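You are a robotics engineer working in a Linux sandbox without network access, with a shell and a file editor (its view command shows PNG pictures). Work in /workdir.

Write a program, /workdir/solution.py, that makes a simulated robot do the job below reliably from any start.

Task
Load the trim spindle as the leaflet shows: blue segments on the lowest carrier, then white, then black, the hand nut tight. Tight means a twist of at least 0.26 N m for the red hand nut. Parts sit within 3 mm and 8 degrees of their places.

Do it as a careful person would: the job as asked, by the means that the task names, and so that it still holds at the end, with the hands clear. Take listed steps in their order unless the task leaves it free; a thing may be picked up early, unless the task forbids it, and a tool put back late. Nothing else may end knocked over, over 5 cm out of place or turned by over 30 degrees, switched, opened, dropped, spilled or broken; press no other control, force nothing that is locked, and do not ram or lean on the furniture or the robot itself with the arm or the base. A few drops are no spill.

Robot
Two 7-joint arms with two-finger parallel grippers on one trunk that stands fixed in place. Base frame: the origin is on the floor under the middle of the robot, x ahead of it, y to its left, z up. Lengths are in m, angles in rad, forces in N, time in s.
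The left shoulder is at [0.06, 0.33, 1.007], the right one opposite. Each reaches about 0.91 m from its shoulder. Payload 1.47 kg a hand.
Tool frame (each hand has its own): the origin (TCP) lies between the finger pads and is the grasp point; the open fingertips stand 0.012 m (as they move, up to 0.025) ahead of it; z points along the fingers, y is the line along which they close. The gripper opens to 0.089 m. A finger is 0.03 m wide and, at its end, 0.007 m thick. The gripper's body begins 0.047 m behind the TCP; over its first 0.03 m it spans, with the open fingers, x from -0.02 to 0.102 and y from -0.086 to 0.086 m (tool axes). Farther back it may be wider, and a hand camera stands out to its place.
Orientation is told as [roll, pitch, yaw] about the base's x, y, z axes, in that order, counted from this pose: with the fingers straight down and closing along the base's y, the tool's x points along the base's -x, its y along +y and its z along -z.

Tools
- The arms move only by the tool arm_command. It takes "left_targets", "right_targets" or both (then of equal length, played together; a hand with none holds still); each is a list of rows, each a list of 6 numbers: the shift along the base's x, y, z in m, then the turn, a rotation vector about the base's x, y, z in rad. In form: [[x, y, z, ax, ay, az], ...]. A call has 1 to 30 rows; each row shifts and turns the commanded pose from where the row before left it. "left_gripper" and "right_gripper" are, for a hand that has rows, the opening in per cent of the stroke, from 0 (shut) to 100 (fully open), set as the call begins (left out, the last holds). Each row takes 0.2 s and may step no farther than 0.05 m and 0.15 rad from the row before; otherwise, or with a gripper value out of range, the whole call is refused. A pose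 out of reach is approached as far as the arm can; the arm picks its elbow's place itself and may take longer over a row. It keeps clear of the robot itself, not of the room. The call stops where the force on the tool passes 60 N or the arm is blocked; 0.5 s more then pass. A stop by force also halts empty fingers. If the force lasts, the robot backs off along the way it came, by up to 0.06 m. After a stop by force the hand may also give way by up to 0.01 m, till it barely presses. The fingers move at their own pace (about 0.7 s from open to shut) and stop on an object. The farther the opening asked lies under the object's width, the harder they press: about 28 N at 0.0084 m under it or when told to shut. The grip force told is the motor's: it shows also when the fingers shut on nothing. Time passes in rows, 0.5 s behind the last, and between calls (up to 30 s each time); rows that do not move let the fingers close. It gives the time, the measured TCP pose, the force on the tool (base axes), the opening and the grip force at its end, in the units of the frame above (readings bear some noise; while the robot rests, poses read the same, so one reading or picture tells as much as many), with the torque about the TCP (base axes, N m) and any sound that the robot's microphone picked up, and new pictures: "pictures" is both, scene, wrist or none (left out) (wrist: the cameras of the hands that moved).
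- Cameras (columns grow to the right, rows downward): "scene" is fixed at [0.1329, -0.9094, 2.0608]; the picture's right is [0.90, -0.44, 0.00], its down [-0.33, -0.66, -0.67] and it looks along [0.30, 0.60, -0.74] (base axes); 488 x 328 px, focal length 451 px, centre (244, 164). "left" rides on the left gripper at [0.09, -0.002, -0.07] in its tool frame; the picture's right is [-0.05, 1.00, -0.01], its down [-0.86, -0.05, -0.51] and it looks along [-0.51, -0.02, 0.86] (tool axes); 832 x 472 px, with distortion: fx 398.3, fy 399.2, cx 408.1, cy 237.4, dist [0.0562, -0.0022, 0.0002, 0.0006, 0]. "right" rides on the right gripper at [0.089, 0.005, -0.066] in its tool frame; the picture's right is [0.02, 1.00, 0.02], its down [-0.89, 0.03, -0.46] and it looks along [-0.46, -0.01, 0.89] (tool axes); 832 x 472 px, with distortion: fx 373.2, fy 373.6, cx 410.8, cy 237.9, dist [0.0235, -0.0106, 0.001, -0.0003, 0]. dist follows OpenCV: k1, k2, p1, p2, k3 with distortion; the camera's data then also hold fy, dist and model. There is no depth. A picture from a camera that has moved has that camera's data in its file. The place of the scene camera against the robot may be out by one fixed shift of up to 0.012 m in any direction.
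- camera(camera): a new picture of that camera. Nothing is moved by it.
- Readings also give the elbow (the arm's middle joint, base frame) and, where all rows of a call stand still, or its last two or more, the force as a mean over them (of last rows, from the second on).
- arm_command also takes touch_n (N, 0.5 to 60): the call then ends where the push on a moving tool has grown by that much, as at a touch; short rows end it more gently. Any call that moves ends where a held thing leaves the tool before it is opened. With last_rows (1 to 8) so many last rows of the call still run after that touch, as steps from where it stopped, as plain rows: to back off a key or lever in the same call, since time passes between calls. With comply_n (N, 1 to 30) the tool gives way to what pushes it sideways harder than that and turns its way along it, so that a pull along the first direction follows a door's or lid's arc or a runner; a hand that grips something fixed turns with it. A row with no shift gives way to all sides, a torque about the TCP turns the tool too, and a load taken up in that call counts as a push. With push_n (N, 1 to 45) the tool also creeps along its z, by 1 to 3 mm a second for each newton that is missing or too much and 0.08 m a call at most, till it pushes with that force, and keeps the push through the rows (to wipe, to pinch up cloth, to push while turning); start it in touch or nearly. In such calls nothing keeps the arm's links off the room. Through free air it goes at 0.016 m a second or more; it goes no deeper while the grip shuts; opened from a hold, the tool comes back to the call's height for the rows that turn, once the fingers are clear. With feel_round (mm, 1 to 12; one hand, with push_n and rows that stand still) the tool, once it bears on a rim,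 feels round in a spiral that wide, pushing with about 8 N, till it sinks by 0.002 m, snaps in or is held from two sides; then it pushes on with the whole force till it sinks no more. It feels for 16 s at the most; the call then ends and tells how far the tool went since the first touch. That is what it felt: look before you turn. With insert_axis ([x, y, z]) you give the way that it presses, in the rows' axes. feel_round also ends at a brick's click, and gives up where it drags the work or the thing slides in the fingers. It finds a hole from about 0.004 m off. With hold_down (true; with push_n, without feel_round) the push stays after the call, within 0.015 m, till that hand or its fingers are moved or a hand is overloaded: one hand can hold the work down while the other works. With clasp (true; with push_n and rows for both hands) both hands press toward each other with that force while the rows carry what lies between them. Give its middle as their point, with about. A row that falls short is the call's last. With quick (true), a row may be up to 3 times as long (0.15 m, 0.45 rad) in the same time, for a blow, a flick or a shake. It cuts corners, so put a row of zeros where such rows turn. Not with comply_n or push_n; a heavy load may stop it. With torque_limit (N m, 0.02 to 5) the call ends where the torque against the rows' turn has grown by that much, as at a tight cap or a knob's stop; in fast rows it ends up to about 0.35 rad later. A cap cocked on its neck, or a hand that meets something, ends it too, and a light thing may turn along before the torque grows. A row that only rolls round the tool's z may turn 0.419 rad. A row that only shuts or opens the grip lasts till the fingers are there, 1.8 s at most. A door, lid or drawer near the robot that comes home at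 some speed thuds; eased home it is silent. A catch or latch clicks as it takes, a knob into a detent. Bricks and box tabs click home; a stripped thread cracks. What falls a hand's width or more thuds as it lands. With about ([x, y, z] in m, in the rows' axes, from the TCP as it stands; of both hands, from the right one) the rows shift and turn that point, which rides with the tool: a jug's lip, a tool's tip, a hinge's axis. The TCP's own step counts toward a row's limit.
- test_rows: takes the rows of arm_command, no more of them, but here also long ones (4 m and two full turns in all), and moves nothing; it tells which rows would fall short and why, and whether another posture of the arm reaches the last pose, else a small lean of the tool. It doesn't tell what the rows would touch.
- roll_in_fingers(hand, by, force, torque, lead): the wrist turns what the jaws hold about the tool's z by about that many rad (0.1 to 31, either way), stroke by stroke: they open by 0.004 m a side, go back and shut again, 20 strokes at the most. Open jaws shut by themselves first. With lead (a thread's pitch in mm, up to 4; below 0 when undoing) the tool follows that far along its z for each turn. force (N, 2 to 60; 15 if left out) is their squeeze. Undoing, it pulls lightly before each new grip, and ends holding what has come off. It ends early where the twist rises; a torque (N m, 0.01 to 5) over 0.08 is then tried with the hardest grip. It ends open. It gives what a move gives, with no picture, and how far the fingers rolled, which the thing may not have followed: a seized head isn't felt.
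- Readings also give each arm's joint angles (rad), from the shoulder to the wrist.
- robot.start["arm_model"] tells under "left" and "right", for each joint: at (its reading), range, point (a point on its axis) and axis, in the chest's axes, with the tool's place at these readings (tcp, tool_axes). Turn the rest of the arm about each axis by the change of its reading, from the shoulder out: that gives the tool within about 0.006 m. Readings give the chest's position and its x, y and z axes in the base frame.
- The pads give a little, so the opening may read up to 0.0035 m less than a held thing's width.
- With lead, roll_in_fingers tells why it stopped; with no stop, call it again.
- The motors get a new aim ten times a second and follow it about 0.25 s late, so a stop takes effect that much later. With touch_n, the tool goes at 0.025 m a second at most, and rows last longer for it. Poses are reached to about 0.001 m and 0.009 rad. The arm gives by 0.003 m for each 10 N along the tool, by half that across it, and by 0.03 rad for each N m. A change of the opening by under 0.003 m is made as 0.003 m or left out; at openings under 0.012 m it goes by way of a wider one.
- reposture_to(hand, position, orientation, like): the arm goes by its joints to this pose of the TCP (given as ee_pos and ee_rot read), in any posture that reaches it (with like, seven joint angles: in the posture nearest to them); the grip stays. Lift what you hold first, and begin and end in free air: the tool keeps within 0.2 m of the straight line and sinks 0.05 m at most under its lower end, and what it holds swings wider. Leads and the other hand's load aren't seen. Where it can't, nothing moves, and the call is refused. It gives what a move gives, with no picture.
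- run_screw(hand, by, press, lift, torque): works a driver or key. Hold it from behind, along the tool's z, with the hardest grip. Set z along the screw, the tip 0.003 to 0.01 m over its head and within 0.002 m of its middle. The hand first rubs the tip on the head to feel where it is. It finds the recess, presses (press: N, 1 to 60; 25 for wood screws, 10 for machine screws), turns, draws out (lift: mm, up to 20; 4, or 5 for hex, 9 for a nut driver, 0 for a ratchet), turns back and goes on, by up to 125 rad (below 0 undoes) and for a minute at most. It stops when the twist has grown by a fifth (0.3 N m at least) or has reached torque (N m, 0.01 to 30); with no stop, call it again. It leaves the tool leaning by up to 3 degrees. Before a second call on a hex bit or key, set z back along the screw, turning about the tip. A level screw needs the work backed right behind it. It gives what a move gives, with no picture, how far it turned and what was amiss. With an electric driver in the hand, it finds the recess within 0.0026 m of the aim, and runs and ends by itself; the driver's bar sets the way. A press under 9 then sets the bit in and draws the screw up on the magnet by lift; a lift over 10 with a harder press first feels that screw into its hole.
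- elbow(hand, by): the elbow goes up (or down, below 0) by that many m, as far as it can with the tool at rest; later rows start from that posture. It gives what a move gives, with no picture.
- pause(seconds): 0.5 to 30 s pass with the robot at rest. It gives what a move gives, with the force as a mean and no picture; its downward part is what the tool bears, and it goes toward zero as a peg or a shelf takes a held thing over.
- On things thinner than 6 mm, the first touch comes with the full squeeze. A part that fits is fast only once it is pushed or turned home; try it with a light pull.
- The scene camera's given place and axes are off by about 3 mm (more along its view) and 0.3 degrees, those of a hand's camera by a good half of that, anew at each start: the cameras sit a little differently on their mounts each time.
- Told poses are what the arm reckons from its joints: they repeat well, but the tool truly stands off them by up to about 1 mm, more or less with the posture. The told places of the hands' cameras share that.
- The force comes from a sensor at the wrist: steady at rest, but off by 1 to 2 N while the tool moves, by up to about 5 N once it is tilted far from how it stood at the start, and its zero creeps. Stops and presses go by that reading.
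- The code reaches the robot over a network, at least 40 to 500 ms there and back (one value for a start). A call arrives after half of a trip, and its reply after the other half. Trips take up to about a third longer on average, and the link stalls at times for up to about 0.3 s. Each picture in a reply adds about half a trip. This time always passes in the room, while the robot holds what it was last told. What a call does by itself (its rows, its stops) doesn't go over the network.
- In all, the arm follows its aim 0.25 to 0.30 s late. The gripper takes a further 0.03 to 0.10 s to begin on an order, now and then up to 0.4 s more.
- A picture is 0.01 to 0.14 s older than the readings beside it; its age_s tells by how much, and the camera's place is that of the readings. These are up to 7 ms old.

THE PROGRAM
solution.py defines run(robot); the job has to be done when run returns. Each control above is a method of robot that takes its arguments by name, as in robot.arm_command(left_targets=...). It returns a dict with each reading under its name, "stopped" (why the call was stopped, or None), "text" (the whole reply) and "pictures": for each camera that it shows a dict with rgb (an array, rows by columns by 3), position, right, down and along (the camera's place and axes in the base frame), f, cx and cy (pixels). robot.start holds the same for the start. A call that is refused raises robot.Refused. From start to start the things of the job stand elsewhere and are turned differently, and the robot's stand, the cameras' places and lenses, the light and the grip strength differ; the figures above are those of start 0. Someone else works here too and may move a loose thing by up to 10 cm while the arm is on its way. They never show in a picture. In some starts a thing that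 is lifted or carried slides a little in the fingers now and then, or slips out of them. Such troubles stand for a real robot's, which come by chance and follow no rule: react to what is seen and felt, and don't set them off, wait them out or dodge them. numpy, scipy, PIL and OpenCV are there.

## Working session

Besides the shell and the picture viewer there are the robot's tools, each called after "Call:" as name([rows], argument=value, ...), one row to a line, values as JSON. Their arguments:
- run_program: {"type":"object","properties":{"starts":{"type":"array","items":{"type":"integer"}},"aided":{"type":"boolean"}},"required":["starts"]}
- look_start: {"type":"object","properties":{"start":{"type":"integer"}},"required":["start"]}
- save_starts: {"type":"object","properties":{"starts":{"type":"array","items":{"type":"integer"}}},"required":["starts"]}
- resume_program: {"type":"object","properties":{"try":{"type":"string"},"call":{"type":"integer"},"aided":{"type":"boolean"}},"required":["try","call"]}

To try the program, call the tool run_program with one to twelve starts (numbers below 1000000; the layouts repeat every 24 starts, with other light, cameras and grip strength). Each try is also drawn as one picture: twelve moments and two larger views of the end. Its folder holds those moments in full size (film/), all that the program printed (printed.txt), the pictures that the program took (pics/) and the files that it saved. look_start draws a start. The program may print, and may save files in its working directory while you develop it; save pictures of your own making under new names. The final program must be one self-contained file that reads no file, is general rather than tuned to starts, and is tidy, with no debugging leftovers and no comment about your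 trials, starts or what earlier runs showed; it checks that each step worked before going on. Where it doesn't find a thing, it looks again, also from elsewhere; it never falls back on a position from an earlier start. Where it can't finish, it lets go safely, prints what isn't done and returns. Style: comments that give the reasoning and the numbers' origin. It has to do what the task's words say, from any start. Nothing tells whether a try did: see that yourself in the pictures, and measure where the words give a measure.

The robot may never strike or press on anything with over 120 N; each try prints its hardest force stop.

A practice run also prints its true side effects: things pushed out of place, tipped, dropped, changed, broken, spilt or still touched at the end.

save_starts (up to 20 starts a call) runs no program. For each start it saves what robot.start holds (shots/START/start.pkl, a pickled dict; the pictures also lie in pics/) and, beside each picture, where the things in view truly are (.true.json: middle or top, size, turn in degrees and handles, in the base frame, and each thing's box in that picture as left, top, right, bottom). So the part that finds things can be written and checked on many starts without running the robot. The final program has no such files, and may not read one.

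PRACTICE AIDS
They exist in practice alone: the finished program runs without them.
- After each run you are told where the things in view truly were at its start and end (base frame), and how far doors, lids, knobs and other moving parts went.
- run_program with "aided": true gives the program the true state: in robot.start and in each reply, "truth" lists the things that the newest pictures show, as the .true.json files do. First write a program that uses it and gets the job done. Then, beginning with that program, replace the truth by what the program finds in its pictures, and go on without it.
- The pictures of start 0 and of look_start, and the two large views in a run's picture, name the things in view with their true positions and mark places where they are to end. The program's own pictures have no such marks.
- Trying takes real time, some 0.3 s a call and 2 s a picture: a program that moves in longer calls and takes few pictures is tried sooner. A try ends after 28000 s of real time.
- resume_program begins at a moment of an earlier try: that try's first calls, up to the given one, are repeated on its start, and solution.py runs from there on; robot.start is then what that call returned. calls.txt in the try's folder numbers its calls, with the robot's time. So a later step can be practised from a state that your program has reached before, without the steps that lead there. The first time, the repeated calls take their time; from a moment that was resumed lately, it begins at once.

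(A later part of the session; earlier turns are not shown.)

Call:
run_program(starts=[1,3], aided=true)

```text
start 1: the program ran to its end; ended at 713 s after 300 calls; force stops 0; side effects: none; picture: runs/014_start1/film.png
truly, at the start (base frame, m): spindle stand middle [0.682, 0.172, 0.81], turned -87.0 degrees; trim carrier middle [0.573, 0.345, 0.762], turned -85.0 degrees; blue trim segment middle [0.629, -0.183, 0.752], turned 87.0 degrees; blue trim segment middle [0.617, 0.021, 0.752], turned -90.0 degrees; blue trim segment middle [0.541, -0.151, 0.752], turned -78.0 degrees; blue trim segment middle [0.692, -0.181, 0.752], turned -60.0 degrees; trim carrier middle [0.729, 0.323, 0.762], turned -90.0 degrees; white trim segment middle [0.809, -0.107, 0.752], turned 118.0 degrees; white trim segment middle [0.787, 0.035, 0.752], turned 93.0 degrees; white trim segment middle [0.68, 0.059, 0.752], turned 103.0 degrees; white trim segment middle [0.651, -0.066, 0.752], turned -33.0 degrees; trim carrier middle [0.625, 0.53, 0.762], turned -120.0 degrees; black trim segment middle [0.711, -0.034, 0.752], turned 94.0 degrees; black trim segment middle [0.562, 0.039, 0.752], turned 114.0 degrees; black trim segment middle [0.746, 0.002, 0.752], turned 93.0 degrees; black trim segment middle [0.562, -0.062, 0.752], turned 98.0 degrees
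truly, at the end (base frame, m): spindle stand middle [0.641, 0.185, 0.81], turned -63.0 degrees; trim carrier middle [0.641, 0.185, 0.778], turned -65.0 degrees; blue trim segment middle [0.66, 0.144, 0.772], turned -156.0 degrees; trim carrier middle [0.641, 0.185, 0.811], turned -63.0 degrees; white trim segment middle [0.809, -0.107, 0.752], turned 118.0 degrees; white trim segment middle [0.787, 0.035, 0.752], turned 93.0 degrees; white trim segment middle [0.662, 0.145, 0.805], turned -154.0 degrees; white trim segment middle [0.601, 0.165, 0.805], turned 117.0 degrees; trim carrier middle [0.625, 0.53, 0.762], turned -120.0 degrees; black trim segment middle [0.711, -0.034, 0.752], turned 94.0 degrees; black trim segment middle [0.562, 0.039, 0.752], turned 114.0 degrees; black trim segment middle [0.746, 0.002, 0.752], turned 93.0 degrees; black trim segment middle [0.562, -0.062, 0.752], turned 98.0 degrees; runner block middle [0.656, -0.285, 0.756], turned -52.0 degrees
Setback: the fingers have no proper hold of the blue segment.
Setback: the blue segment is not where it was.
Setback: the white segment is not where it was.
Setback: the white segment is not where it was.
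Setback: the white segment is not where it was.
Setback: the white segment is not where it was.
Setback: the white segment is not where it was.
Setback: the white segment is not where it was.
Setback: the white segment is not where it was.
Setback: the white segment is not where it was.
Setback: the white segment is not where it was.
Setback: the white segment is not where it was.
Setback: the white segment is not where it was.
Setback: the white segment is not where it was.
Setback: the white segment is not where it was.
Not finished: too many tries have brought nothing.

start 3: the program ran to its end; ended at 948 s after 392 calls; force stops 0; side effects: none; picture: runs/014_start3/film.png
truly, at the start (base frame, m): spindle stand middle [0.733, 0.073, 0.795], turned -107.0 degrees; trim carrier middle [0.607, 0.204, 0.748], turned -100.0 degrees; blue trim segment middle [0.721, -0.312, 0.739], turned -84.0 degrees; blue trim segment middle [0.537, -0.296, 0.739], turned -78.0 degrees; blue trim segment middle [0.613, -0.301, 0.739], turned -53.0 degrees; blue trim segment middle [0.788, -0.314, 0.739], turned 117.0 degrees; trim carrier middle [0.766, 0.216, 0.748], turned -92.0 degrees; white trim segment middle [0.646, -0.048, 0.739], turned -97.0 degrees; white trim segment middle [0.558, -0.037, 0.739], turned 66.0 degrees; white trim segment middle [0.693, -0.163, 0.739], turned -62.0 degrees; white trim segment middle [0.589, -0.163, 0.739], turned 33.0 degrees; trim carrier middle [0.736, 0.373, 0.748], turned -102.0 degrees; black trim segment middle [0.531, -0.144, 0.739], turned -72.0 degrees; black trim segment middle [0.692, -0.098, 0.739], turned -67.0 degrees; black trim segment middle [0.769, -0.195, 0.739], turned -69.0 degrees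; black trim segment middle [0.744, -0.091, 0.739], turned 58.0 degrees
truly, at the end (base frame, m): spindle stand middle [0.601, 0.074, 0.795], turned -81.0 degrees; trim carrier middle [0.601, 0.074, 0.764], turned -81.0 degrees; trim carrier middle [0.601, 0.074, 0.828], turned -81.0 degrees; white trim segment middle [0.608, 0.031, 0.79], turned -172.0 degrees; trim carrier middle [0.601, 0.074, 0.796], turned -81.0 degrees; black trim segment middle [0.645, 0.081, 0.822], turned -81.0 degrees; black trim segment middle [0.609, 0.031, 0.822], turned -170.0 degrees; black trim segment middle [0.594, 0.117, 0.822], turned 9.0 degrees; black trim segment middle [0.558, 0.067, 0.822], turned 99.0 degrees; red hand nut middle [0.601, 0.074, 0.854], turned -128.0 degrees; runner block middle [0.599, -0.372, 0.743], turned -142.0 degrees; end stop middle [0.629, -0.435, 0.744], turned -75.0 degrees
The spindle is loaded and its nut is tight.
```

```bash
cd /workdir && grep -v "held\|track" runs/014_start3/log.txt | cut -c1-170 | sed 's/stopped in row//; s/the force on the tool changed.*\[/TOUCH [/' ; tail -12 runs/014_start3/calls_log.txt | cut -c1-330
```

```text
  42.8 v7 tri 0.7315 0.9928 []
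  68.0 v10 mount 59 7 [ 0.1 -2.2  0.9]mm [ 0.1  0.1 -0.3]deg 1.894 0.397 [-0.25  0.27 -0.02]
  96.9 v13 mount 37 7 [-1.8  1.9 -0.7]mm [0.  0.1 0. ]deg 1.524 0.6223 [-0.34  0.27 -0.08]
  96.9 v13 felt 0.7312 0.9907 0.0015
  96.9 v13 MOVE nut at [0.557, 0.107] 0 left lean 0 w 37 tw 0 -> [0.6, -0.046] 0
 121.6 v15 MOVE stand at [0.733, 0.073] -15 left lean 20 w 12 tw 0 -> [0.6, 0.074] 10
 154.9 v18 post -0.08147 []
 154.9 v18 MOVE carrier at [0.607, 0.203] 80 left lean 0 w 30 tw 0 SEAT
 174.4 v20 down carrier None [  0.5  -0.2 -26.5]mm [-0.2 -0.2 -0.1]deg
 177.1 v21 seated carrier 0.6753 [-0.  0.  0.]mm [-0.2 -0.  -0.1]deg
 177.1 v21 MOVE blue segment at [0.611, -0.3] 37 right lean -9 w 62 tw 0 SEAT
 198.7 v23 down blue segment True [-0.2 -0.1  0.1]mm [0.  0.1 0.2]deg
 200.7 v24 seated blue segment 0.7748 [ 0.1 -0.2 -0. ]mm [-0.5 -1.5 -0. ]deg
 202.1 v24 MOVE blue segment at [0.785, -0.313] -153 right lean -9 w 62 tw 0 SEAT
 229.6 v26 down blue segment True [-0.2  0.3 -0. ]mm [-0.1 -0.3  0.2]deg
 231.5 v27 seated blue segment 0.6587 [-0.1 -0.6 -0. ]mm [-0.9 -1.2  0.6]deg
 232.9 v27 MOVE blue segment at [0.537, -0.295] 12 right lean 0 w 13 tw 0 -> [0.552, -0.094] 72
 257.8 v29 MOVE blue segment at [0.552, -0.094] 72 left lean -9 w 62 tw 0 SEAT
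 280.2 v31 down blue segment True [-1.   0.6 -1.4]mm [ 0.2 -0.1 -0. ]deg
 282.0 v32 seated blue segment 0.8365 [-0.2 -0.2 -0. ]mm [-0.1 -0.9 -0.5]deg
 283.4 v32 MOVE blue segment at [0.722, -0.312] 6 right lean 0 w 13 tw 0 -> [0.552, -0.094] -114
 307.6 v34 MOVE blue segment at [0.553, -0.093] -114 left lean -9 w 62 tw 0 SEAT
 334.3 v36 down blue segment True [-0.   0.2 -0.2]mm [0.  0.2 0.3]deg
 336.9 v37 seated blue segment 0.7623 [-0.1 -0.3 -0. ]mm [ 0.1 -0.8 -0.6]deg
 347.2 v39 post 0.6502 [np.float64(-0.7)]
 347.2 v39 seated blue segment 0.5885 [ 0.6 -0.4  1.4]mm [-0.2 -2.4 -0.8]deg
 347.2 v39 seated blue segment 0.5242 [-0.2 -0.6  0.7]mm [-0.8  1.5 -0.1]deg
 347.2 v39 seated blue segment 0.6 [-0.1  0.2 -0.2]mm [1.1 4.4 0.7]deg
 347.2 v39 seated blue segment 0.56 [-0.5 -0.7  1. ]mm [-0.1  2.8 -0.9]deg
 347.2 v39 MOVE carrier at [0.737, 0.373] 78 left lean 0 w 30 tw 0 SEAT
 369.1 v41 down carrier None [ 0.4 -0.1  0.7]mm [-0.1 -0.1 -0.1]deg
 371.1 v42 seated carrier 0.651 [ 0.  0. -0.]mm [0. 0. 0.]deg
 371.1 v42 MOVE white segment at [0.557, -0.038] 156 left lean 0 w 13 tw 0 -> [0.552, -0.062] -174
 390.1 v44 MOVE white segment at [0.552, -0.061] -173 left lean 0 w 62 tw 0 SEAT
 414.9 v46 down white segment False [-0.2 -0.   0.7]mm [-0.  -0.1  0.1]deg
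 416.7 v47 seated white segment 0.6218 [-0.2  0.3  0. ]mm [ 0.6 -2.2 -0.6]deg
 417.9 v47 MOVE white segment at [0.589, -0.163] 122 right lean 0 w 13 tw 0 -> [0.6, -0.174] 122
 437.6 v49 MOVE white segment at [0.6, -0.174] 123 right lean 0 w 62 tw 0 SEAT
 462.4 v52 down white segment True [-0.3  0.5  0.5]mm [-0.   0.2  0.2]deg
 465.0 v53 seated white segment 0.7497 [-0.2 -0.1  0. ]mm [-1.1 -1.6  0.2]deg
 466.9 v53 MOVE white segment at [0.693, -0.163] 28 right lean 0 w 13 tw 0 -> [0.6, -0.126] 178
 486.9 v55 MOVE white segment at [0.6, -0.126] 178 left lean -9 w 62 tw 0 SEAT
 515.0 v57 down white segment True [ 0.4 -0.3 -0.1]mm [-0.2 -0.3 -0.1]deg
 517.6 v58 seated white segment 0.6784 [-0.1  0.7 -0. ]mm [ 0.5 -0.8  0. ]deg
 519.6 v58 MOVE white segment at [0.646, -0.048] -8 left lean 0 w 13 tw 0 -> [0.6, -0.11] 52
 538.9 v60 MOVE white segment at [0.6, -0.111] 53 left lean 0 w 62 tw 0 SEAT
 558.0 v62 down white segment False [-0.5  0.3  0.4]mm [ 0.   0.  -0.1]deg
 559.8 v63 seated white segment 0.7606 [-0.8 -0.  -0. ]mm [ 0.2 -1.3 -0. ]deg
 561.0 v63 MOVE carrier at [0.766, 0.216] -2 left lean -20 w 30 tw 0 -> [0.728, 0.226] -2
 592.0 v67 post 0.7931 [np.float64(-1.5), np.float64(-0.8)]
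 592.0 v67 seated white segment 0.6794 [-0.3  0.5  1. ]mm [ 0.2 -0.4  0.1]deg
 592.0 v67 seated white segment 0.7423 [ 0.  -0.1  1.3]mm [ 0.1 -1.6 -1. ]deg
 592.0 v67 seated white segment 0.6576 [-0.2  0.5  0.9]mm [-0.4  1.5  0.6]deg
 592.0 v67 seated white segment 0.7276 [-0.7 -0.   1. ]mm [ 0.  -0.   0.3]deg
 592.0 v67 MOVE carrier at [0.729, 0.226] -2 left lean 0 w 30 tw 0 SEAT
 610.0 v69 down carrier None [-0.2  0.  -0. ]mm [-0.3 -0.1 -0.3]deg
 612.0 v70 seated carrier 0.6155 [ 0. -0.  0.]mm [-0.1 -0.   0. ]deg
 612.0 v70 MOVE black segment at [0.53, -0.145] 17 left lean 0 w 62 tw 0 SEAT
 630.2 v72 down black segment True [-0.   0.6 -0.2]mm [ 0.  -0.4  0. ]deg
 632.1 v73 seated black segment 0.6338 [ 0.4 -0.2  0. ]mm [ 0.3 -2.4 -0.2]deg
 633.3 v73 MOVE black segment at [0.693, -0.097] 22 right lean 0 w 62 tw 0 SEAT
 656.3 v75 down black segment True [ 0.4 -0.1  1.2]mm [-0.1 -0.3  0.1]deg
 658.2 v76 seated black segment 0.7863 [ 0.1  0.7 -0. ]mm [-0.7 -1.3  1.4]deg
 659.4 v76 MOVE black segment at [0.745, -0.09] 148 right lean -9 w 62 tw 0 SEAT
 683.6 v78 down black segment True [-1.  -0.2  0.6]mm [ 0.2 -0.2 -0.4]deg
 685.4 v79 seated black segment 0.6273 [-0.2  0.2 -0. ]mm [-1.3 -2.8  1.1]deg
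 686.4 v79 MOVE black segment at [0.769, -0.194] 21 right lean 20 w 13 tw 0 -> [0.552, -0.126] 21
 710.8 v81 MOVE black segment at [0.552, -0.127] 20 left lean 0 w 62 tw 0 SEAT
 733.2 v83 down black segment False [-0.9  0.5  0.9]mm [-0.1  0.1 -0.2]deg
 735.2 v84 seated black segment 0.6873 [ 0.2 -0.1 -0. ]mm [ 0.7 -3.7 -0.7]deg
 744.2 v86 post 0.1788 [np.float64(-1.7), np.float64(-1.0), np.float64(-0.2)]
 744.2 v86 seated black segment 0.5012 [ 0.3 -0.4  0.5]mm [-0.5 -2.5  0.1]deg
 744.2 v86 seated black segment 0.6212 [-0.3  0.5  0.5]mm [0.3 1.4 0.7]deg
 744.2 v86 seated black segment 0.6349 [-0.9  0.   0.6]mm [ 0.3  2.3 -0.5]deg
 744.2 v86 seated black segment 0.5313 [-0.6 -0.2  0.5]mm [-0.4  0.8 -0. ]deg
 744.2 v86 MOVE nut at [0.603, -0.045] 0 left lean 0 w 37 tw 0 SEAT
 760.2 v88 down nut  8 (left hand): the force on the tool changed by as much as was asked; the commanded pose now lies on the row's line, as far along as th
 832.6 v88 roll nut (None, 18.5) [-1.6  0.7 -6.6]mm [  1.5  -0.2 160.5]deg
 896.2 v88 roll nut (None, 15.708) [ 0.1 -0.1 -4.5]mm [  1.7  -0.2 161.1]deg
 930.0 v88 roll nut ('the twist at the wrist rose to the torque asked for', 3.63) [-0.6  0.9 -4.1]mm [  0.5   0.7 -47.8]deg
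 930.8 v89 seated nut 0.6162 [ 1.1 -0.3  1.8]mm [0.1 0.5 0. ]deg
 941.0 v90 pre nut (None, -0.05, [-9.4, 5.1, 14.9]) [-0.3 -1.  -0.1]mm [0.1 0.3 0. ]deg
 943.5 v90 tighten nut (' 5 (left hand): the torque grew by the amount asked; the commanded pose is now the measured one', [0.21, 0.13, -0.29], [1.3, 0.0, 0
 945.6 v90 PRINT The spindle is loaded and its nut is tight.
379 896.2 rol {'by': 30, 'lead': 1.25, 'torque': 0.15} -> [601.4  73.5 877.8] [  0.3  -0.3 -31.9] F[0.3, 0.4, 0.1] T[-0.06, 0.04, -0.01] w0.0569 g0.1  TEXT clock: 896.2 | left_ee_pos: [0.6014, 0.0735, 0.8778] | left_ee_rot: [0.005, -0.005, -0.557] | left_force: [0.3, 0.4, 0.1] | left_mean force: [0.29, 0.4, 0.04] | left_wrist_to
380 930.0 rol {'by': 30, 'lead': 1.25, 'torque': 0.15} -> [600.2  73.4 877.4] [ -0.9   0.2 177. ] F[0.2, 0.0, -0.1] T[0.0, 0.03, 0.01] w0.0569 g0.1 the twist at the wrist rose to the torque asked for TEXT clock: 930.0 | left_ee_pos: [0.6002, 0.0734, 0.8774] | left_ee_rot: [-0.016, 0.003, 3.089] | left_force: [0.2, 0.0, -0.1] | l
381 930.8 arm {'left_targets': '1x[0.0, 0.0, 30.0, 0.0, 0.0, -0.0]'} -> [599.3  74.1 906.9] [ -0.9   0.1 176.9] F[0.2, 0.3, -0.1] T[-0.04, 0.03, 0.0] w0.0569 g0.1 
383 934.5 arm {'left_gripper': 100.0, 'left_targets': '12x[3.1, -0.5, -9.4, -1.0, -0.2, 42.4]'} -> [602.6  72.8 898.2] [   0.1    0.3 -140.7] F[0.6, 0.0, 0.0] T[0.01, 0.09, 0.0] w0.0889 g0.1 
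385 936.8 arm {'left_gripper': 57.04651516252809, 'left_targets': '1x[-0.2, 0.8, 5.6, -0.1, 0.3, -0.0]'} -> [602.9  73.7 903.6] [  -0.2   -0.3 -140.7] F[0.7, 0.0, -0.1] T[0.01, 0.09, 0.0] w0.0508 g0.0 
386 938.6 arm {'touch_n': 6, 'left_targets': '6x[-0.5, -0.1, -28.7, 0.0, -0.3, 0.0]'} -> [602.2  74.1 874.8] [   0.2   -0.2 -140.7] F[0.4, 0.0, 0.2] T[0.02, 0.06, 0.0] w0.0508 g0.2 
387 939.8 arm {'left_gripper': 0.0, 'left_targets': '1x[0.0, 0.0, 0.0, 0.0, 0.0, 0.0]'} -> [601.4  74.3 875. ] [   0.     0.3 -140.7] F[-0.4, 0.6, 0.3] T[0.11, 0.02, -0.14] w0.0367 g27.5 
388 941.0 arm {'push_n': 15, 'hold_down': True, 'left_targets': '3x[0.0, 0.0, 0.0, 0.0, 0.0, 0.0]'} -> [601.5  74.2 875. ] [  -0.1    0.3 -140.7] F[-9.4, 5.1, 14.9] T[0.16, 0.37, -0.05] w0.0367 g28.2  TEXT clock: 941.0 | left_ee_pos: [0.6015, 0.0742, 0.875] | left_ee_rot: [-0.002, 0.005, -2.456] | left_force: [-9.4, 5.1, 14.9] |
389 943.5 arm {'push_n': 15, 'torque_limit': 0.36, 'left_targets': '30x[0.0, 0.0, 0.0, 0.0, 0.0, -43.0]'} -> [601.7  74.3 875. ] [  -0.1    0.2 -145.8] F[1.3, 0.0, 0.4] T[0.21, 0.13, -0.29] w0.0367 g28.0 stopped in row 5 (left hand): the torque grew by the amount asked; the commanded pose is now the measured one TEXT clock: 943.
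390 944.5 arm {'left_gripper': 57.04651516252809, 'left_targets': '1x[0.0, 0.0, 0.0, 0.0, 0.0, 0.0]'} -> [601.7  74.3 875. ] [  -0.1    0.2 -145.2] F[0.4, 0.0, 0.1] T[0.01, 0.05, -0.01] w0.0511 g0.2 
391 945.6 arm {'left_targets': '2x[0.0, 0.0, 50.0, -0.0, 0.0, 0.0]'} -> [602.   74.3 925.2] [   0.     0.2 -145.3] F[0.3, -0.1, 0.3] T[0.01, 0.05, 0.0] w0.0511 g0.0 
392 948.0 rep {} -> [ 340.2  330.  1036.9] [   0.1    0.2 -179.8] F[0.4, -0.3, 0.0] T[0.05, 0.07, 0.0] w0.0511 g0.0 
```

```bash
cd /workdir && grep -v "held\|track" runs/014_start1/log.txt | cut -c1-140 | head -52
```

```text
  41.9 v7 tri 0.7439 1.019 []
  66.7 v10 mount 50 7 [ 1.7 -0.3  0.8]mm [-0.1 -0.   0. ]deg 1.022 0.2291 [ 0.38  0.08 -0.32]
  95.6 v13 mount 52 7 [-0.  1.  1.]mm [-0.1  0.2 -0.1]deg 1.246 0.2425 [-0.23  0.15 -0.15]
  95.6 v13 felt 0.745 1.015 -0.0001
  95.6 v13 MOVE stand at [0.684, 0.174] 2 left lean 0 w 12 tw 0 -> [0.64, 0.186] 27
 124.4 v16 post -0.5512 []
 124.4 v16 MOVE carrier at [0.572, 0.345] 5 left lean 0 w 30 tw 0 SEAT
 143.9 v18 down carrier None [  0.2   0.3 -29.2]mm [ 0.1 -0.3  0. ]deg
 146.2 v19 seated carrier 0.6737 [-0.  0. -0.]mm [ 0.1  0.1 -0. ]deg
 146.2 v19 MOVE blue segment at [0.619, 0.023] -0 left lean -9 w 64 tw 0 SEAT
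 164.2 v21 down blue segment True [-0.3 -0.4 -0.6]mm [0.3 0.3 0. ]deg
 166.9 v22 seated blue segment 0.7574 [0.1 0.4 0. ]mm [ 0.1 -2.1 -0.5]deg
 168.4 v22 MOVE blue segment at [0.629, -0.182] 177 right lean -9 w 64 tw 0 SEAT
 194.8 v24 down blue segment True [-0.4  0.4  0.3]mm [-0.1  0.4 -0.1]deg
 197.5 v25 seated blue segment 0.739 [ 0.  -0.5 -0. ]mm [-0.4 -0.9  0.2]deg
 199.7 v25 MOVE blue segment at [0.541, -0.149] 12 left lean 0 w 64 tw 0 -> [0.568, -0.126] 72
 226.4 v27 MOVE blue segment at [0.568, -0.126] 72 left lean -9 w 64 tw 0 SEAT
 241.0 v28 PRINT Setback: the fingers have no proper hold of the blue segment.
 246.8 v29 MOVE blue segment at [0.568, -0.125] 73 left lean -9 w 64 tw 0 SEAT
 254.1 v30 PRINT Setback: the blue segment is not where it was.
 258.9 v31 MOVE blue segment at [0.691, -0.18] 30 right lean 0 w 64 tw 0 -> [0.584, -0.142] 90
 281.4 v33 MOVE blue segment at [0.584, -0.141] 90 left lean -9 w 64 tw 0 SEAT
 304.6 v35 down blue segment True [-0.7  0.4 -0.1]mm [0.  0.3 0.3]deg
 306.5 v36 seated blue segment 0.814 [-0.2 -0.3 -0. ]mm [ 0.  -2.  -0.2]deg
 307.9 v36 MOVE blue segment at [0.572, -0.2] 62 right lean 0 w 64 tw 0 -> [0.568, -0.158] 92
 330.1 v38 MOVE blue segment at [0.569, -0.158] 92 left lean -9 w 64 tw 0 SEAT
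 354.6 v40 down blue segment True [-0.2  0.4 -0.3]mm [ 0.  -0.1  0.1]deg
 356.5 v41 seated blue segment 0.7199 [-0.2 -0.2 -0. ]mm [ 0.4 -2.5 -0.3]deg
 365.9 v43 post 1.457 [np.float64(-1.5)]
 365.9 v43 seated blue segment 0.6559 [0.1 0.3 1.3]mm [-0.3 -1.3 -0.4]deg
 365.9 v43 seated blue segment 0.6593 [-0.1 -0.2  0.8]mm [ 0.3  2.  -0.3]deg
 365.9 v43 seated blue segment 0.6466 [-0.4 -0.   0.4]mm [0.9 3.4 0.6]deg
 365.9 v43 seated blue segment 0.5671 [-0.9 -0.6  1.4]mm [ 0.4  1.6 -0.4]deg
 365.9 v43 MOVE carrier at [0.728, 0.324] -0 left lean 0 w 30 tw 0 SEAT
 385.3 v45 down carrier None [ 0.4 -0.1  0.7]mm [-0.   0.3  0. ]deg
 387.4 v46 seated carrier 0.6646 [-0.  0. -0.]mm [0.  0.1 0. ]deg
 387.4 v46 MOVE white segment at [0.651, -0.066] 57 right lean -9 w 64 tw 0 SEAT
 412.6 v48 down white segment True [-0.1 -0.4  1.3]mm [0.1 0.1 0.1]deg
 415.3 v49 seated white segment 0.6553 [-0.6  0.5 -0. ]mm [-0.2 -1.6  0.1]deg
 417.3 v49 MOVE white segment at [0.679, 0.061] -167 left lean 0 w 13 tw 0 -> [0.664, 0.05] -107
 448.1 v51 MOVE white segment at [0.663, 0.049] -107 left lean 0 w 64 tw 0 SEAT
 470.4 v54 down white segment True [-0.2 -0.2  0.2]mm [-0.1 -0.1  0. ]deg
 472.3 v55 seated white segment 0.7359 [0.  0.1 0. ]mm [-0.5 -1.  -0.2]deg
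 473.5 v55 MOVE white segment at [0.786, 0.036] -177 left lean -35 w 64 tw 0 -> [0.68, 0.066] -117
 479.5 v56 PRINT Setback: the white segment is not where it was.
 490.1 v58 MOVE white segment at [0.786, 0.036] -177 left lean -35 w 64 tw 0 -> [0.68, 0.066] -117
 499.2 v59 PRINT Setback: the white segment is not where it was.
 509.6 v61 MOVE white segment at [0.786, 0.036] -177 left lean -35 w 64 tw 0 -> [0.68, 0.066] -117
 517.9 v62 PRINT Setback: the white segment is not where it was.
 528.8 v64 MOVE white segment at [0.786, 0.036] -177 left lean -35 w 64 tw 0 -> [0.68, 0.066] -117
 537.8 v65 PRINT Setback: the white segment is not where it was.
 548.0 v67 MOVE white segment at [0.787, 0.036] -177 left lean -35 w 64 tw 0 -> [0.68, 0.066] -117
```

```bash
cd /workdir && grep "^380\|^389" runs/014_start3/calls_log.txt | sed 's/right_[^|]*| //g' | cut -c250-1200; grep "^37[5-8]" runs/014_start3/calls_log.txt | cut -c1-260; sed -n 379,381p runs/014_start3/calls.txt; cat > solution.py <<'EOF'
import numpy as np
def run(robot):
    f=open('log.txt','w')
    def c(rows,tag='',pic=False,**k):
        r=robot.arm_command(left_targets=rows,**k); t=''
        if pic:
            T=robot.camera(camera='left')['truth']; T=T['things'] if isinstance(T,dict) else T
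            t=[(x['name'][:7],x['yaw']) for x in T if 'nut' in x['name'] or 'stand' in x['name']]
        f.write(f"{tag} z{r['left_ee_pos'][2]} yaw {r['left_ee_rot'][2]*57.3:.1f} F{r['left_force']} T{r['left_wrist_torque']} w{r['left_width']} {(r['stopped'] or '')[:60]} {t}\n"); f.flush(); return r
    S=[0]*6
    c([[0.0015,0.0005,-0.0025,0,0,0.14]]+[[0,0,0,0,0,0.14]]*7,pic=True)
    c([S],'shut',True,left_gripper=0)
    for i in range(14):
        r=c([[0,0,0,0,0,-0.012],S],i,True)
    c([S],'open',True,left_gripper=57)
    c([S],'shut',True,left_gripper=0)
    for i in range(8):
        r=c([[0,0,0,0,0,0.012],S],'back',True)
EOF
```

```text
 0.8774] | left_ee_rot: [-0.016, 0.003, 3.089] | left_force: [0.2, 0.0, -0.1] | left_mean force: [0.35, 0.05, -0.11] | left_wrist_torque: [0.0, 0.03, 0.01] | left_width: 0.0569 | left_gripper_force: 0.1 | left_joint angles: [0.38, 0.515, 0.084, 1.604, -0.066, 1.028, 0.435] | left_elbow: [0.235, 0.2559, 1.2361] | chest position: [0.0001, -0.0001, 1.0071] | chest axes: [[1.0, 0.0, 0.0], [0.0, 1.0, 0.0], [0.0, 0.0, 1.0]] | fingers rolled: 3.63 | strokes: 4 | stopped: the twist at the wrist rose to the torque asked for
 by the amount asked; the commanded pose is now the measured one TEXT clock: 943.5 | left_ee_pos: [0.6017, 0.0743, 0.875] | left_ee_rot: [-0.002, 0.004, -2.545] | left_force: [1.3, 0.0, 0.4] | left_wrist_torque: [0.21, 0.13, -0.29] | left_width: 0.0367 | left_gripper_force: 28.0 | left_joint angles: [0.454, 0.518, -0.014, 1.606, 0.003, 1.018, 1.037] | left_elbow: [0.232, 0.2471, 1.2362] | left joints allow a turn about the tool's z of: [4.538, -2.443] | chest position: [0.0001, -0.0001, 1.0071] | chest axes: [[1.0, 0.0, 0.0], [0.0, 1.0, 0.0], [0.0, 0.0, 1.0]] | stopped in row 5 (left hand): the torque grew by the amount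 asked; the commanded pose is now the measured one
376 760.2 arm {'touch_n': 3, 'left_targets': '11x[-0.6, 1.1, -25.7, 0.9, 0.6, 0.0]'} -> [601.9  72.6 887.3] [ -0.1  -0.8 129.2] F[0.7, -1.1, 0.7] T[0.02, 0.06, 0.0] w0.0374 g27.5 stopped in row 8 (left hand): the force on the tool changed by as much as was ask
377 766.9 arm {'push_n': 6, 'feel_round': 3, 'left_targets': '2x[0.0, 0.0, 0.0, 0.0, 0.0, 0.0]'} -> [601.7  72.5 881.9] [ -0.3   0.  129.4] F[4.6, -2.7, -0.5] T[-0.02, 0.2, -0.02] w0.0374 g28.3 stopped in row 2 (left hand): it sank and bears again, or is held 
378 832.6 rol {'by': 30, 'lead': 1.25, 'torque': 0.15} -> [599.8  74.3 879.9] [  0.3  -0.2 -31.3] F[0.4, -0.1, 0.0] T[0.01, 0.05, -0.01] w0.0569 g0.1  TEXT clock: 832.6 | left_ee_pos: [0.5998, 0.0743, 0.8799] | left_ee_rot: [0.005, -0.003, -0.546] | left_force
379 896.2 s roll_in_fingers
380 930.0 s roll_in_fingers
381 930.8 s arm_command
```

Call:
resume_program(try="runs/014_start3", call=380, aided=true)

```text
start 3: the program ran to its end; ended at 965 s after 52 calls; force stops 0; side effects: spindle nut is still touched; picture: runs/015_start3/film.png
truly, at the start (base frame, m): spindle stand middle [0.733, 0.073, 0.795], turned -107.0 degrees; trim carrier middle [0.607, 0.204, 0.748], turned -100.0 degrees; blue trim segment middle [0.721, -0.312, 0.739], turned -84.0 degrees; blue trim segment middle [0.537, -0.296, 0.739], turned -78.0 degrees; blue trim segment middle [0.613, -0.301, 0.739], turned -53.0 degrees; blue trim segment middle [0.788, -0.314, 0.739], turned 117.0 degrees; trim carrier middle [0.766, 0.216, 0.748], turned -92.0 degrees; white trim segment middle [0.646, -0.048, 0.739], turned -97.0 degrees; white trim segment middle [0.558, -0.037, 0.739], turned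 66.0 degrees; white trim segment middle [0.693, -0.163, 0.739], turned -62.0 degrees; white trim segment middle [0.589, -0.163, 0.739], turned 33.0 degrees; trim carrier middle [0.736, 0.373, 0.748], turned -102.0 degrees; black trim segment middle [0.531, -0.144, 0.739], turned -72.0 degrees; black trim segment middle [0.692, -0.098, 0.739], turned -67.0 degrees; black trim segment middle [0.769, -0.195, 0.739], turned -69.0 degrees; black trim segment middle [0.744, -0.091, 0.739], turned 58.0 degrees
truly, at the end (base frame, m): spindle stand middle [0.601, 0.075, 0.795], turned -83.0 degrees; trim carrier middle [0.601, 0.075, 0.764], turned -84.0 degrees; trim carrier middle [0.601, 0.075, 0.828], turned -83.0 degrees; white trim segment middle [0.606, 0.031, 0.79], turned -174.0 degrees; trim carrier middle [0.601, 0.075, 0.796], turned -83.0 degrees; black trim segment middle [0.645, 0.079, 0.822], turned -83.0 degrees; black trim segment middle [0.607, 0.031, 0.822], turned -173.0 degrees; black trim segment middle [0.596, 0.118, 0.822], turned 7.0 degrees; black trim segment middle [0.558, 0.07, 0.822], turned 97.0 degrees; red hand nut middle [0.601, 0.075, 0.854], turned -126.0 degrees; leaflet middle [0.942, 0.055, 0.872], turned -94.0 degrees; runner block middle [0.599, -0.372, 0.743], turned -142.0 degrees; end stop middle [0.629, -0.435, 0.744], turned -75.0 degrees
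```

```bash
cd /workdir && cat $(ls -d runs/* | tail -1)/log.txt
```

```text
 z0.8751 yaw -118.8 F[0.3, 0.3, 0.1] T[-0.03, 0.05, 0.0] w0.0569  [('spindle', -81.0)]
shut z0.8753 yaw -119.0 F[-1.9, 1.6, 2.0] T[-0.16, 0.09, 0.02] w0.0374  [('spindle', -81.0)]
0 z0.8753 yaw -119.1 F[2.5, -1.5, 0.1] T[-0.01, -0.12, 0.19] w0.0374  [('spindle', -81.0)]
1 z0.8753 yaw -119.8 F[-1.9, 1.1, 1.4] T[-0.17, -0.21, 0.14] w0.0374  [('spindle', -81.0)]
2 z0.8753 yaw -120.5 F[-2.3, 1.4, 2.2] T[-0.11, 0.07, 0.23] w0.0374  [('spindle', -81.0)]
3 z0.8755 yaw -121.2 F[2.5, -1.4, 0.4] T[0.0, -0.11, 0.17] w0.0374  [('spindle', -81.0)]
4 z0.8755 yaw -121.8 F[-1.8, 1.2, 1.1] T[-0.23, -0.24, 0.19] w0.0374  [('spindle', -81.0)]
5 z0.8755 yaw -122.5 F[2.4, -1.3, 0.4] T[0.02, 0.01, 0.19] w0.0374  [('spindle', -81.0)]
6 z0.8755 yaw -123.1 F[-1.8, 1.1, 1.4] T[-0.22, -0.18, 0.2] w0.0374  [('spindle', -82.0)]
7 z0.8755 yaw -124.0 F[-3.5, 1.0, 1.2] T[0.03, 0.07, 0.13] w0.0374  [('spindle', -82.0)]
8 z0.8755 yaw -124.7 F[-4.4, 2.2, 2.1] T[-0.01, -0.05, 0.22] w0.0374  [('spindle', -82.0)]
9 z0.8755 yaw -125.3 F[-2.1, 0.8, 1.2] T[-0.04, -0.03, 0.3] w0.0374  [('spindle', -83.0)]
10 z0.8755 yaw -125.9 F[0.1, -0.1, 0.0] T[-0.21, -0.38, 0.26] w0.0374  [('spindle', -83.0)]
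11 z0.8755 yaw -126.9 F[3.2, 1.1, 0.2] T[-0.08, -0.07, 0.2] w0.0374  [('spindle', -83.0)]
12 z0.8755 yaw -127.3 F[1.4, 3.2, 1.4] T[0.07, 0.19, 0.33] w0.0374  [('spindle', -83.0)]
13 z0.8755 yaw -127.7 F[2.2, 1.9, 0.3] T[-0.14, -0.21, 0.35] w0.0374  [('spindle', -84.0)]
open z0.8756 yaw -128.7 F[0.5, 0.1, 0.0] T[-0.01, 0.07, 0.0] w0.0508  [('spindle', -84.0)]
shut z0.8756 yaw -128.7 F[0.4, 0.0, -0.1] T[-0.17, -0.3, 0.02] w0.0374  [('spindle', -84.0)]
back z0.8756 yaw -128.6 F[0.4, 0.3, 0.6] T[0.09, 0.34, -0.2] w0.0374  [('spindle', -84.0)]
back z0.8756 yaw -127.7 F[2.0, -0.4, 0.2] T[0.22, 0.37, -0.22] w0.0374  [('spindle', -83.0)]
back z0.8756 yaw -127.1 F[1.1, -0.1, 0.2] T[0.15, 0.36, -0.23] w0.0374  [('spindle', -83.0)]
back z0.8756 yaw -126.4 F[1.3, 0.0, -0.1] T[-0.14, -0.19, -0.26] w0.0374  [('spindle', -83.0)]
back z0.8756 yaw -125.8 F[0.1, 0.7, 0.0] T[-0.17, -0.25, -0.25] w0.0374  [('spindle', -83.0)]
back z0.8756 yaw -124.8 F[-0.9, 1.2, 1.7] T[-0.01, 0.17, -0.28] w0.0374  [('spindle', -83.0)]
back z0.8756 yaw -124.1 F[2.1, -0.6, 0.3] T[0.13, 0.25, -0.18] w0.0374  [('spindle', -83.0)]
back z0.8756 yaw -123.5 F[2.3, -0.7, 0.2] T[0.12, 0.22, -0.17] w0.0374  [('spindle', -83.0)]
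```

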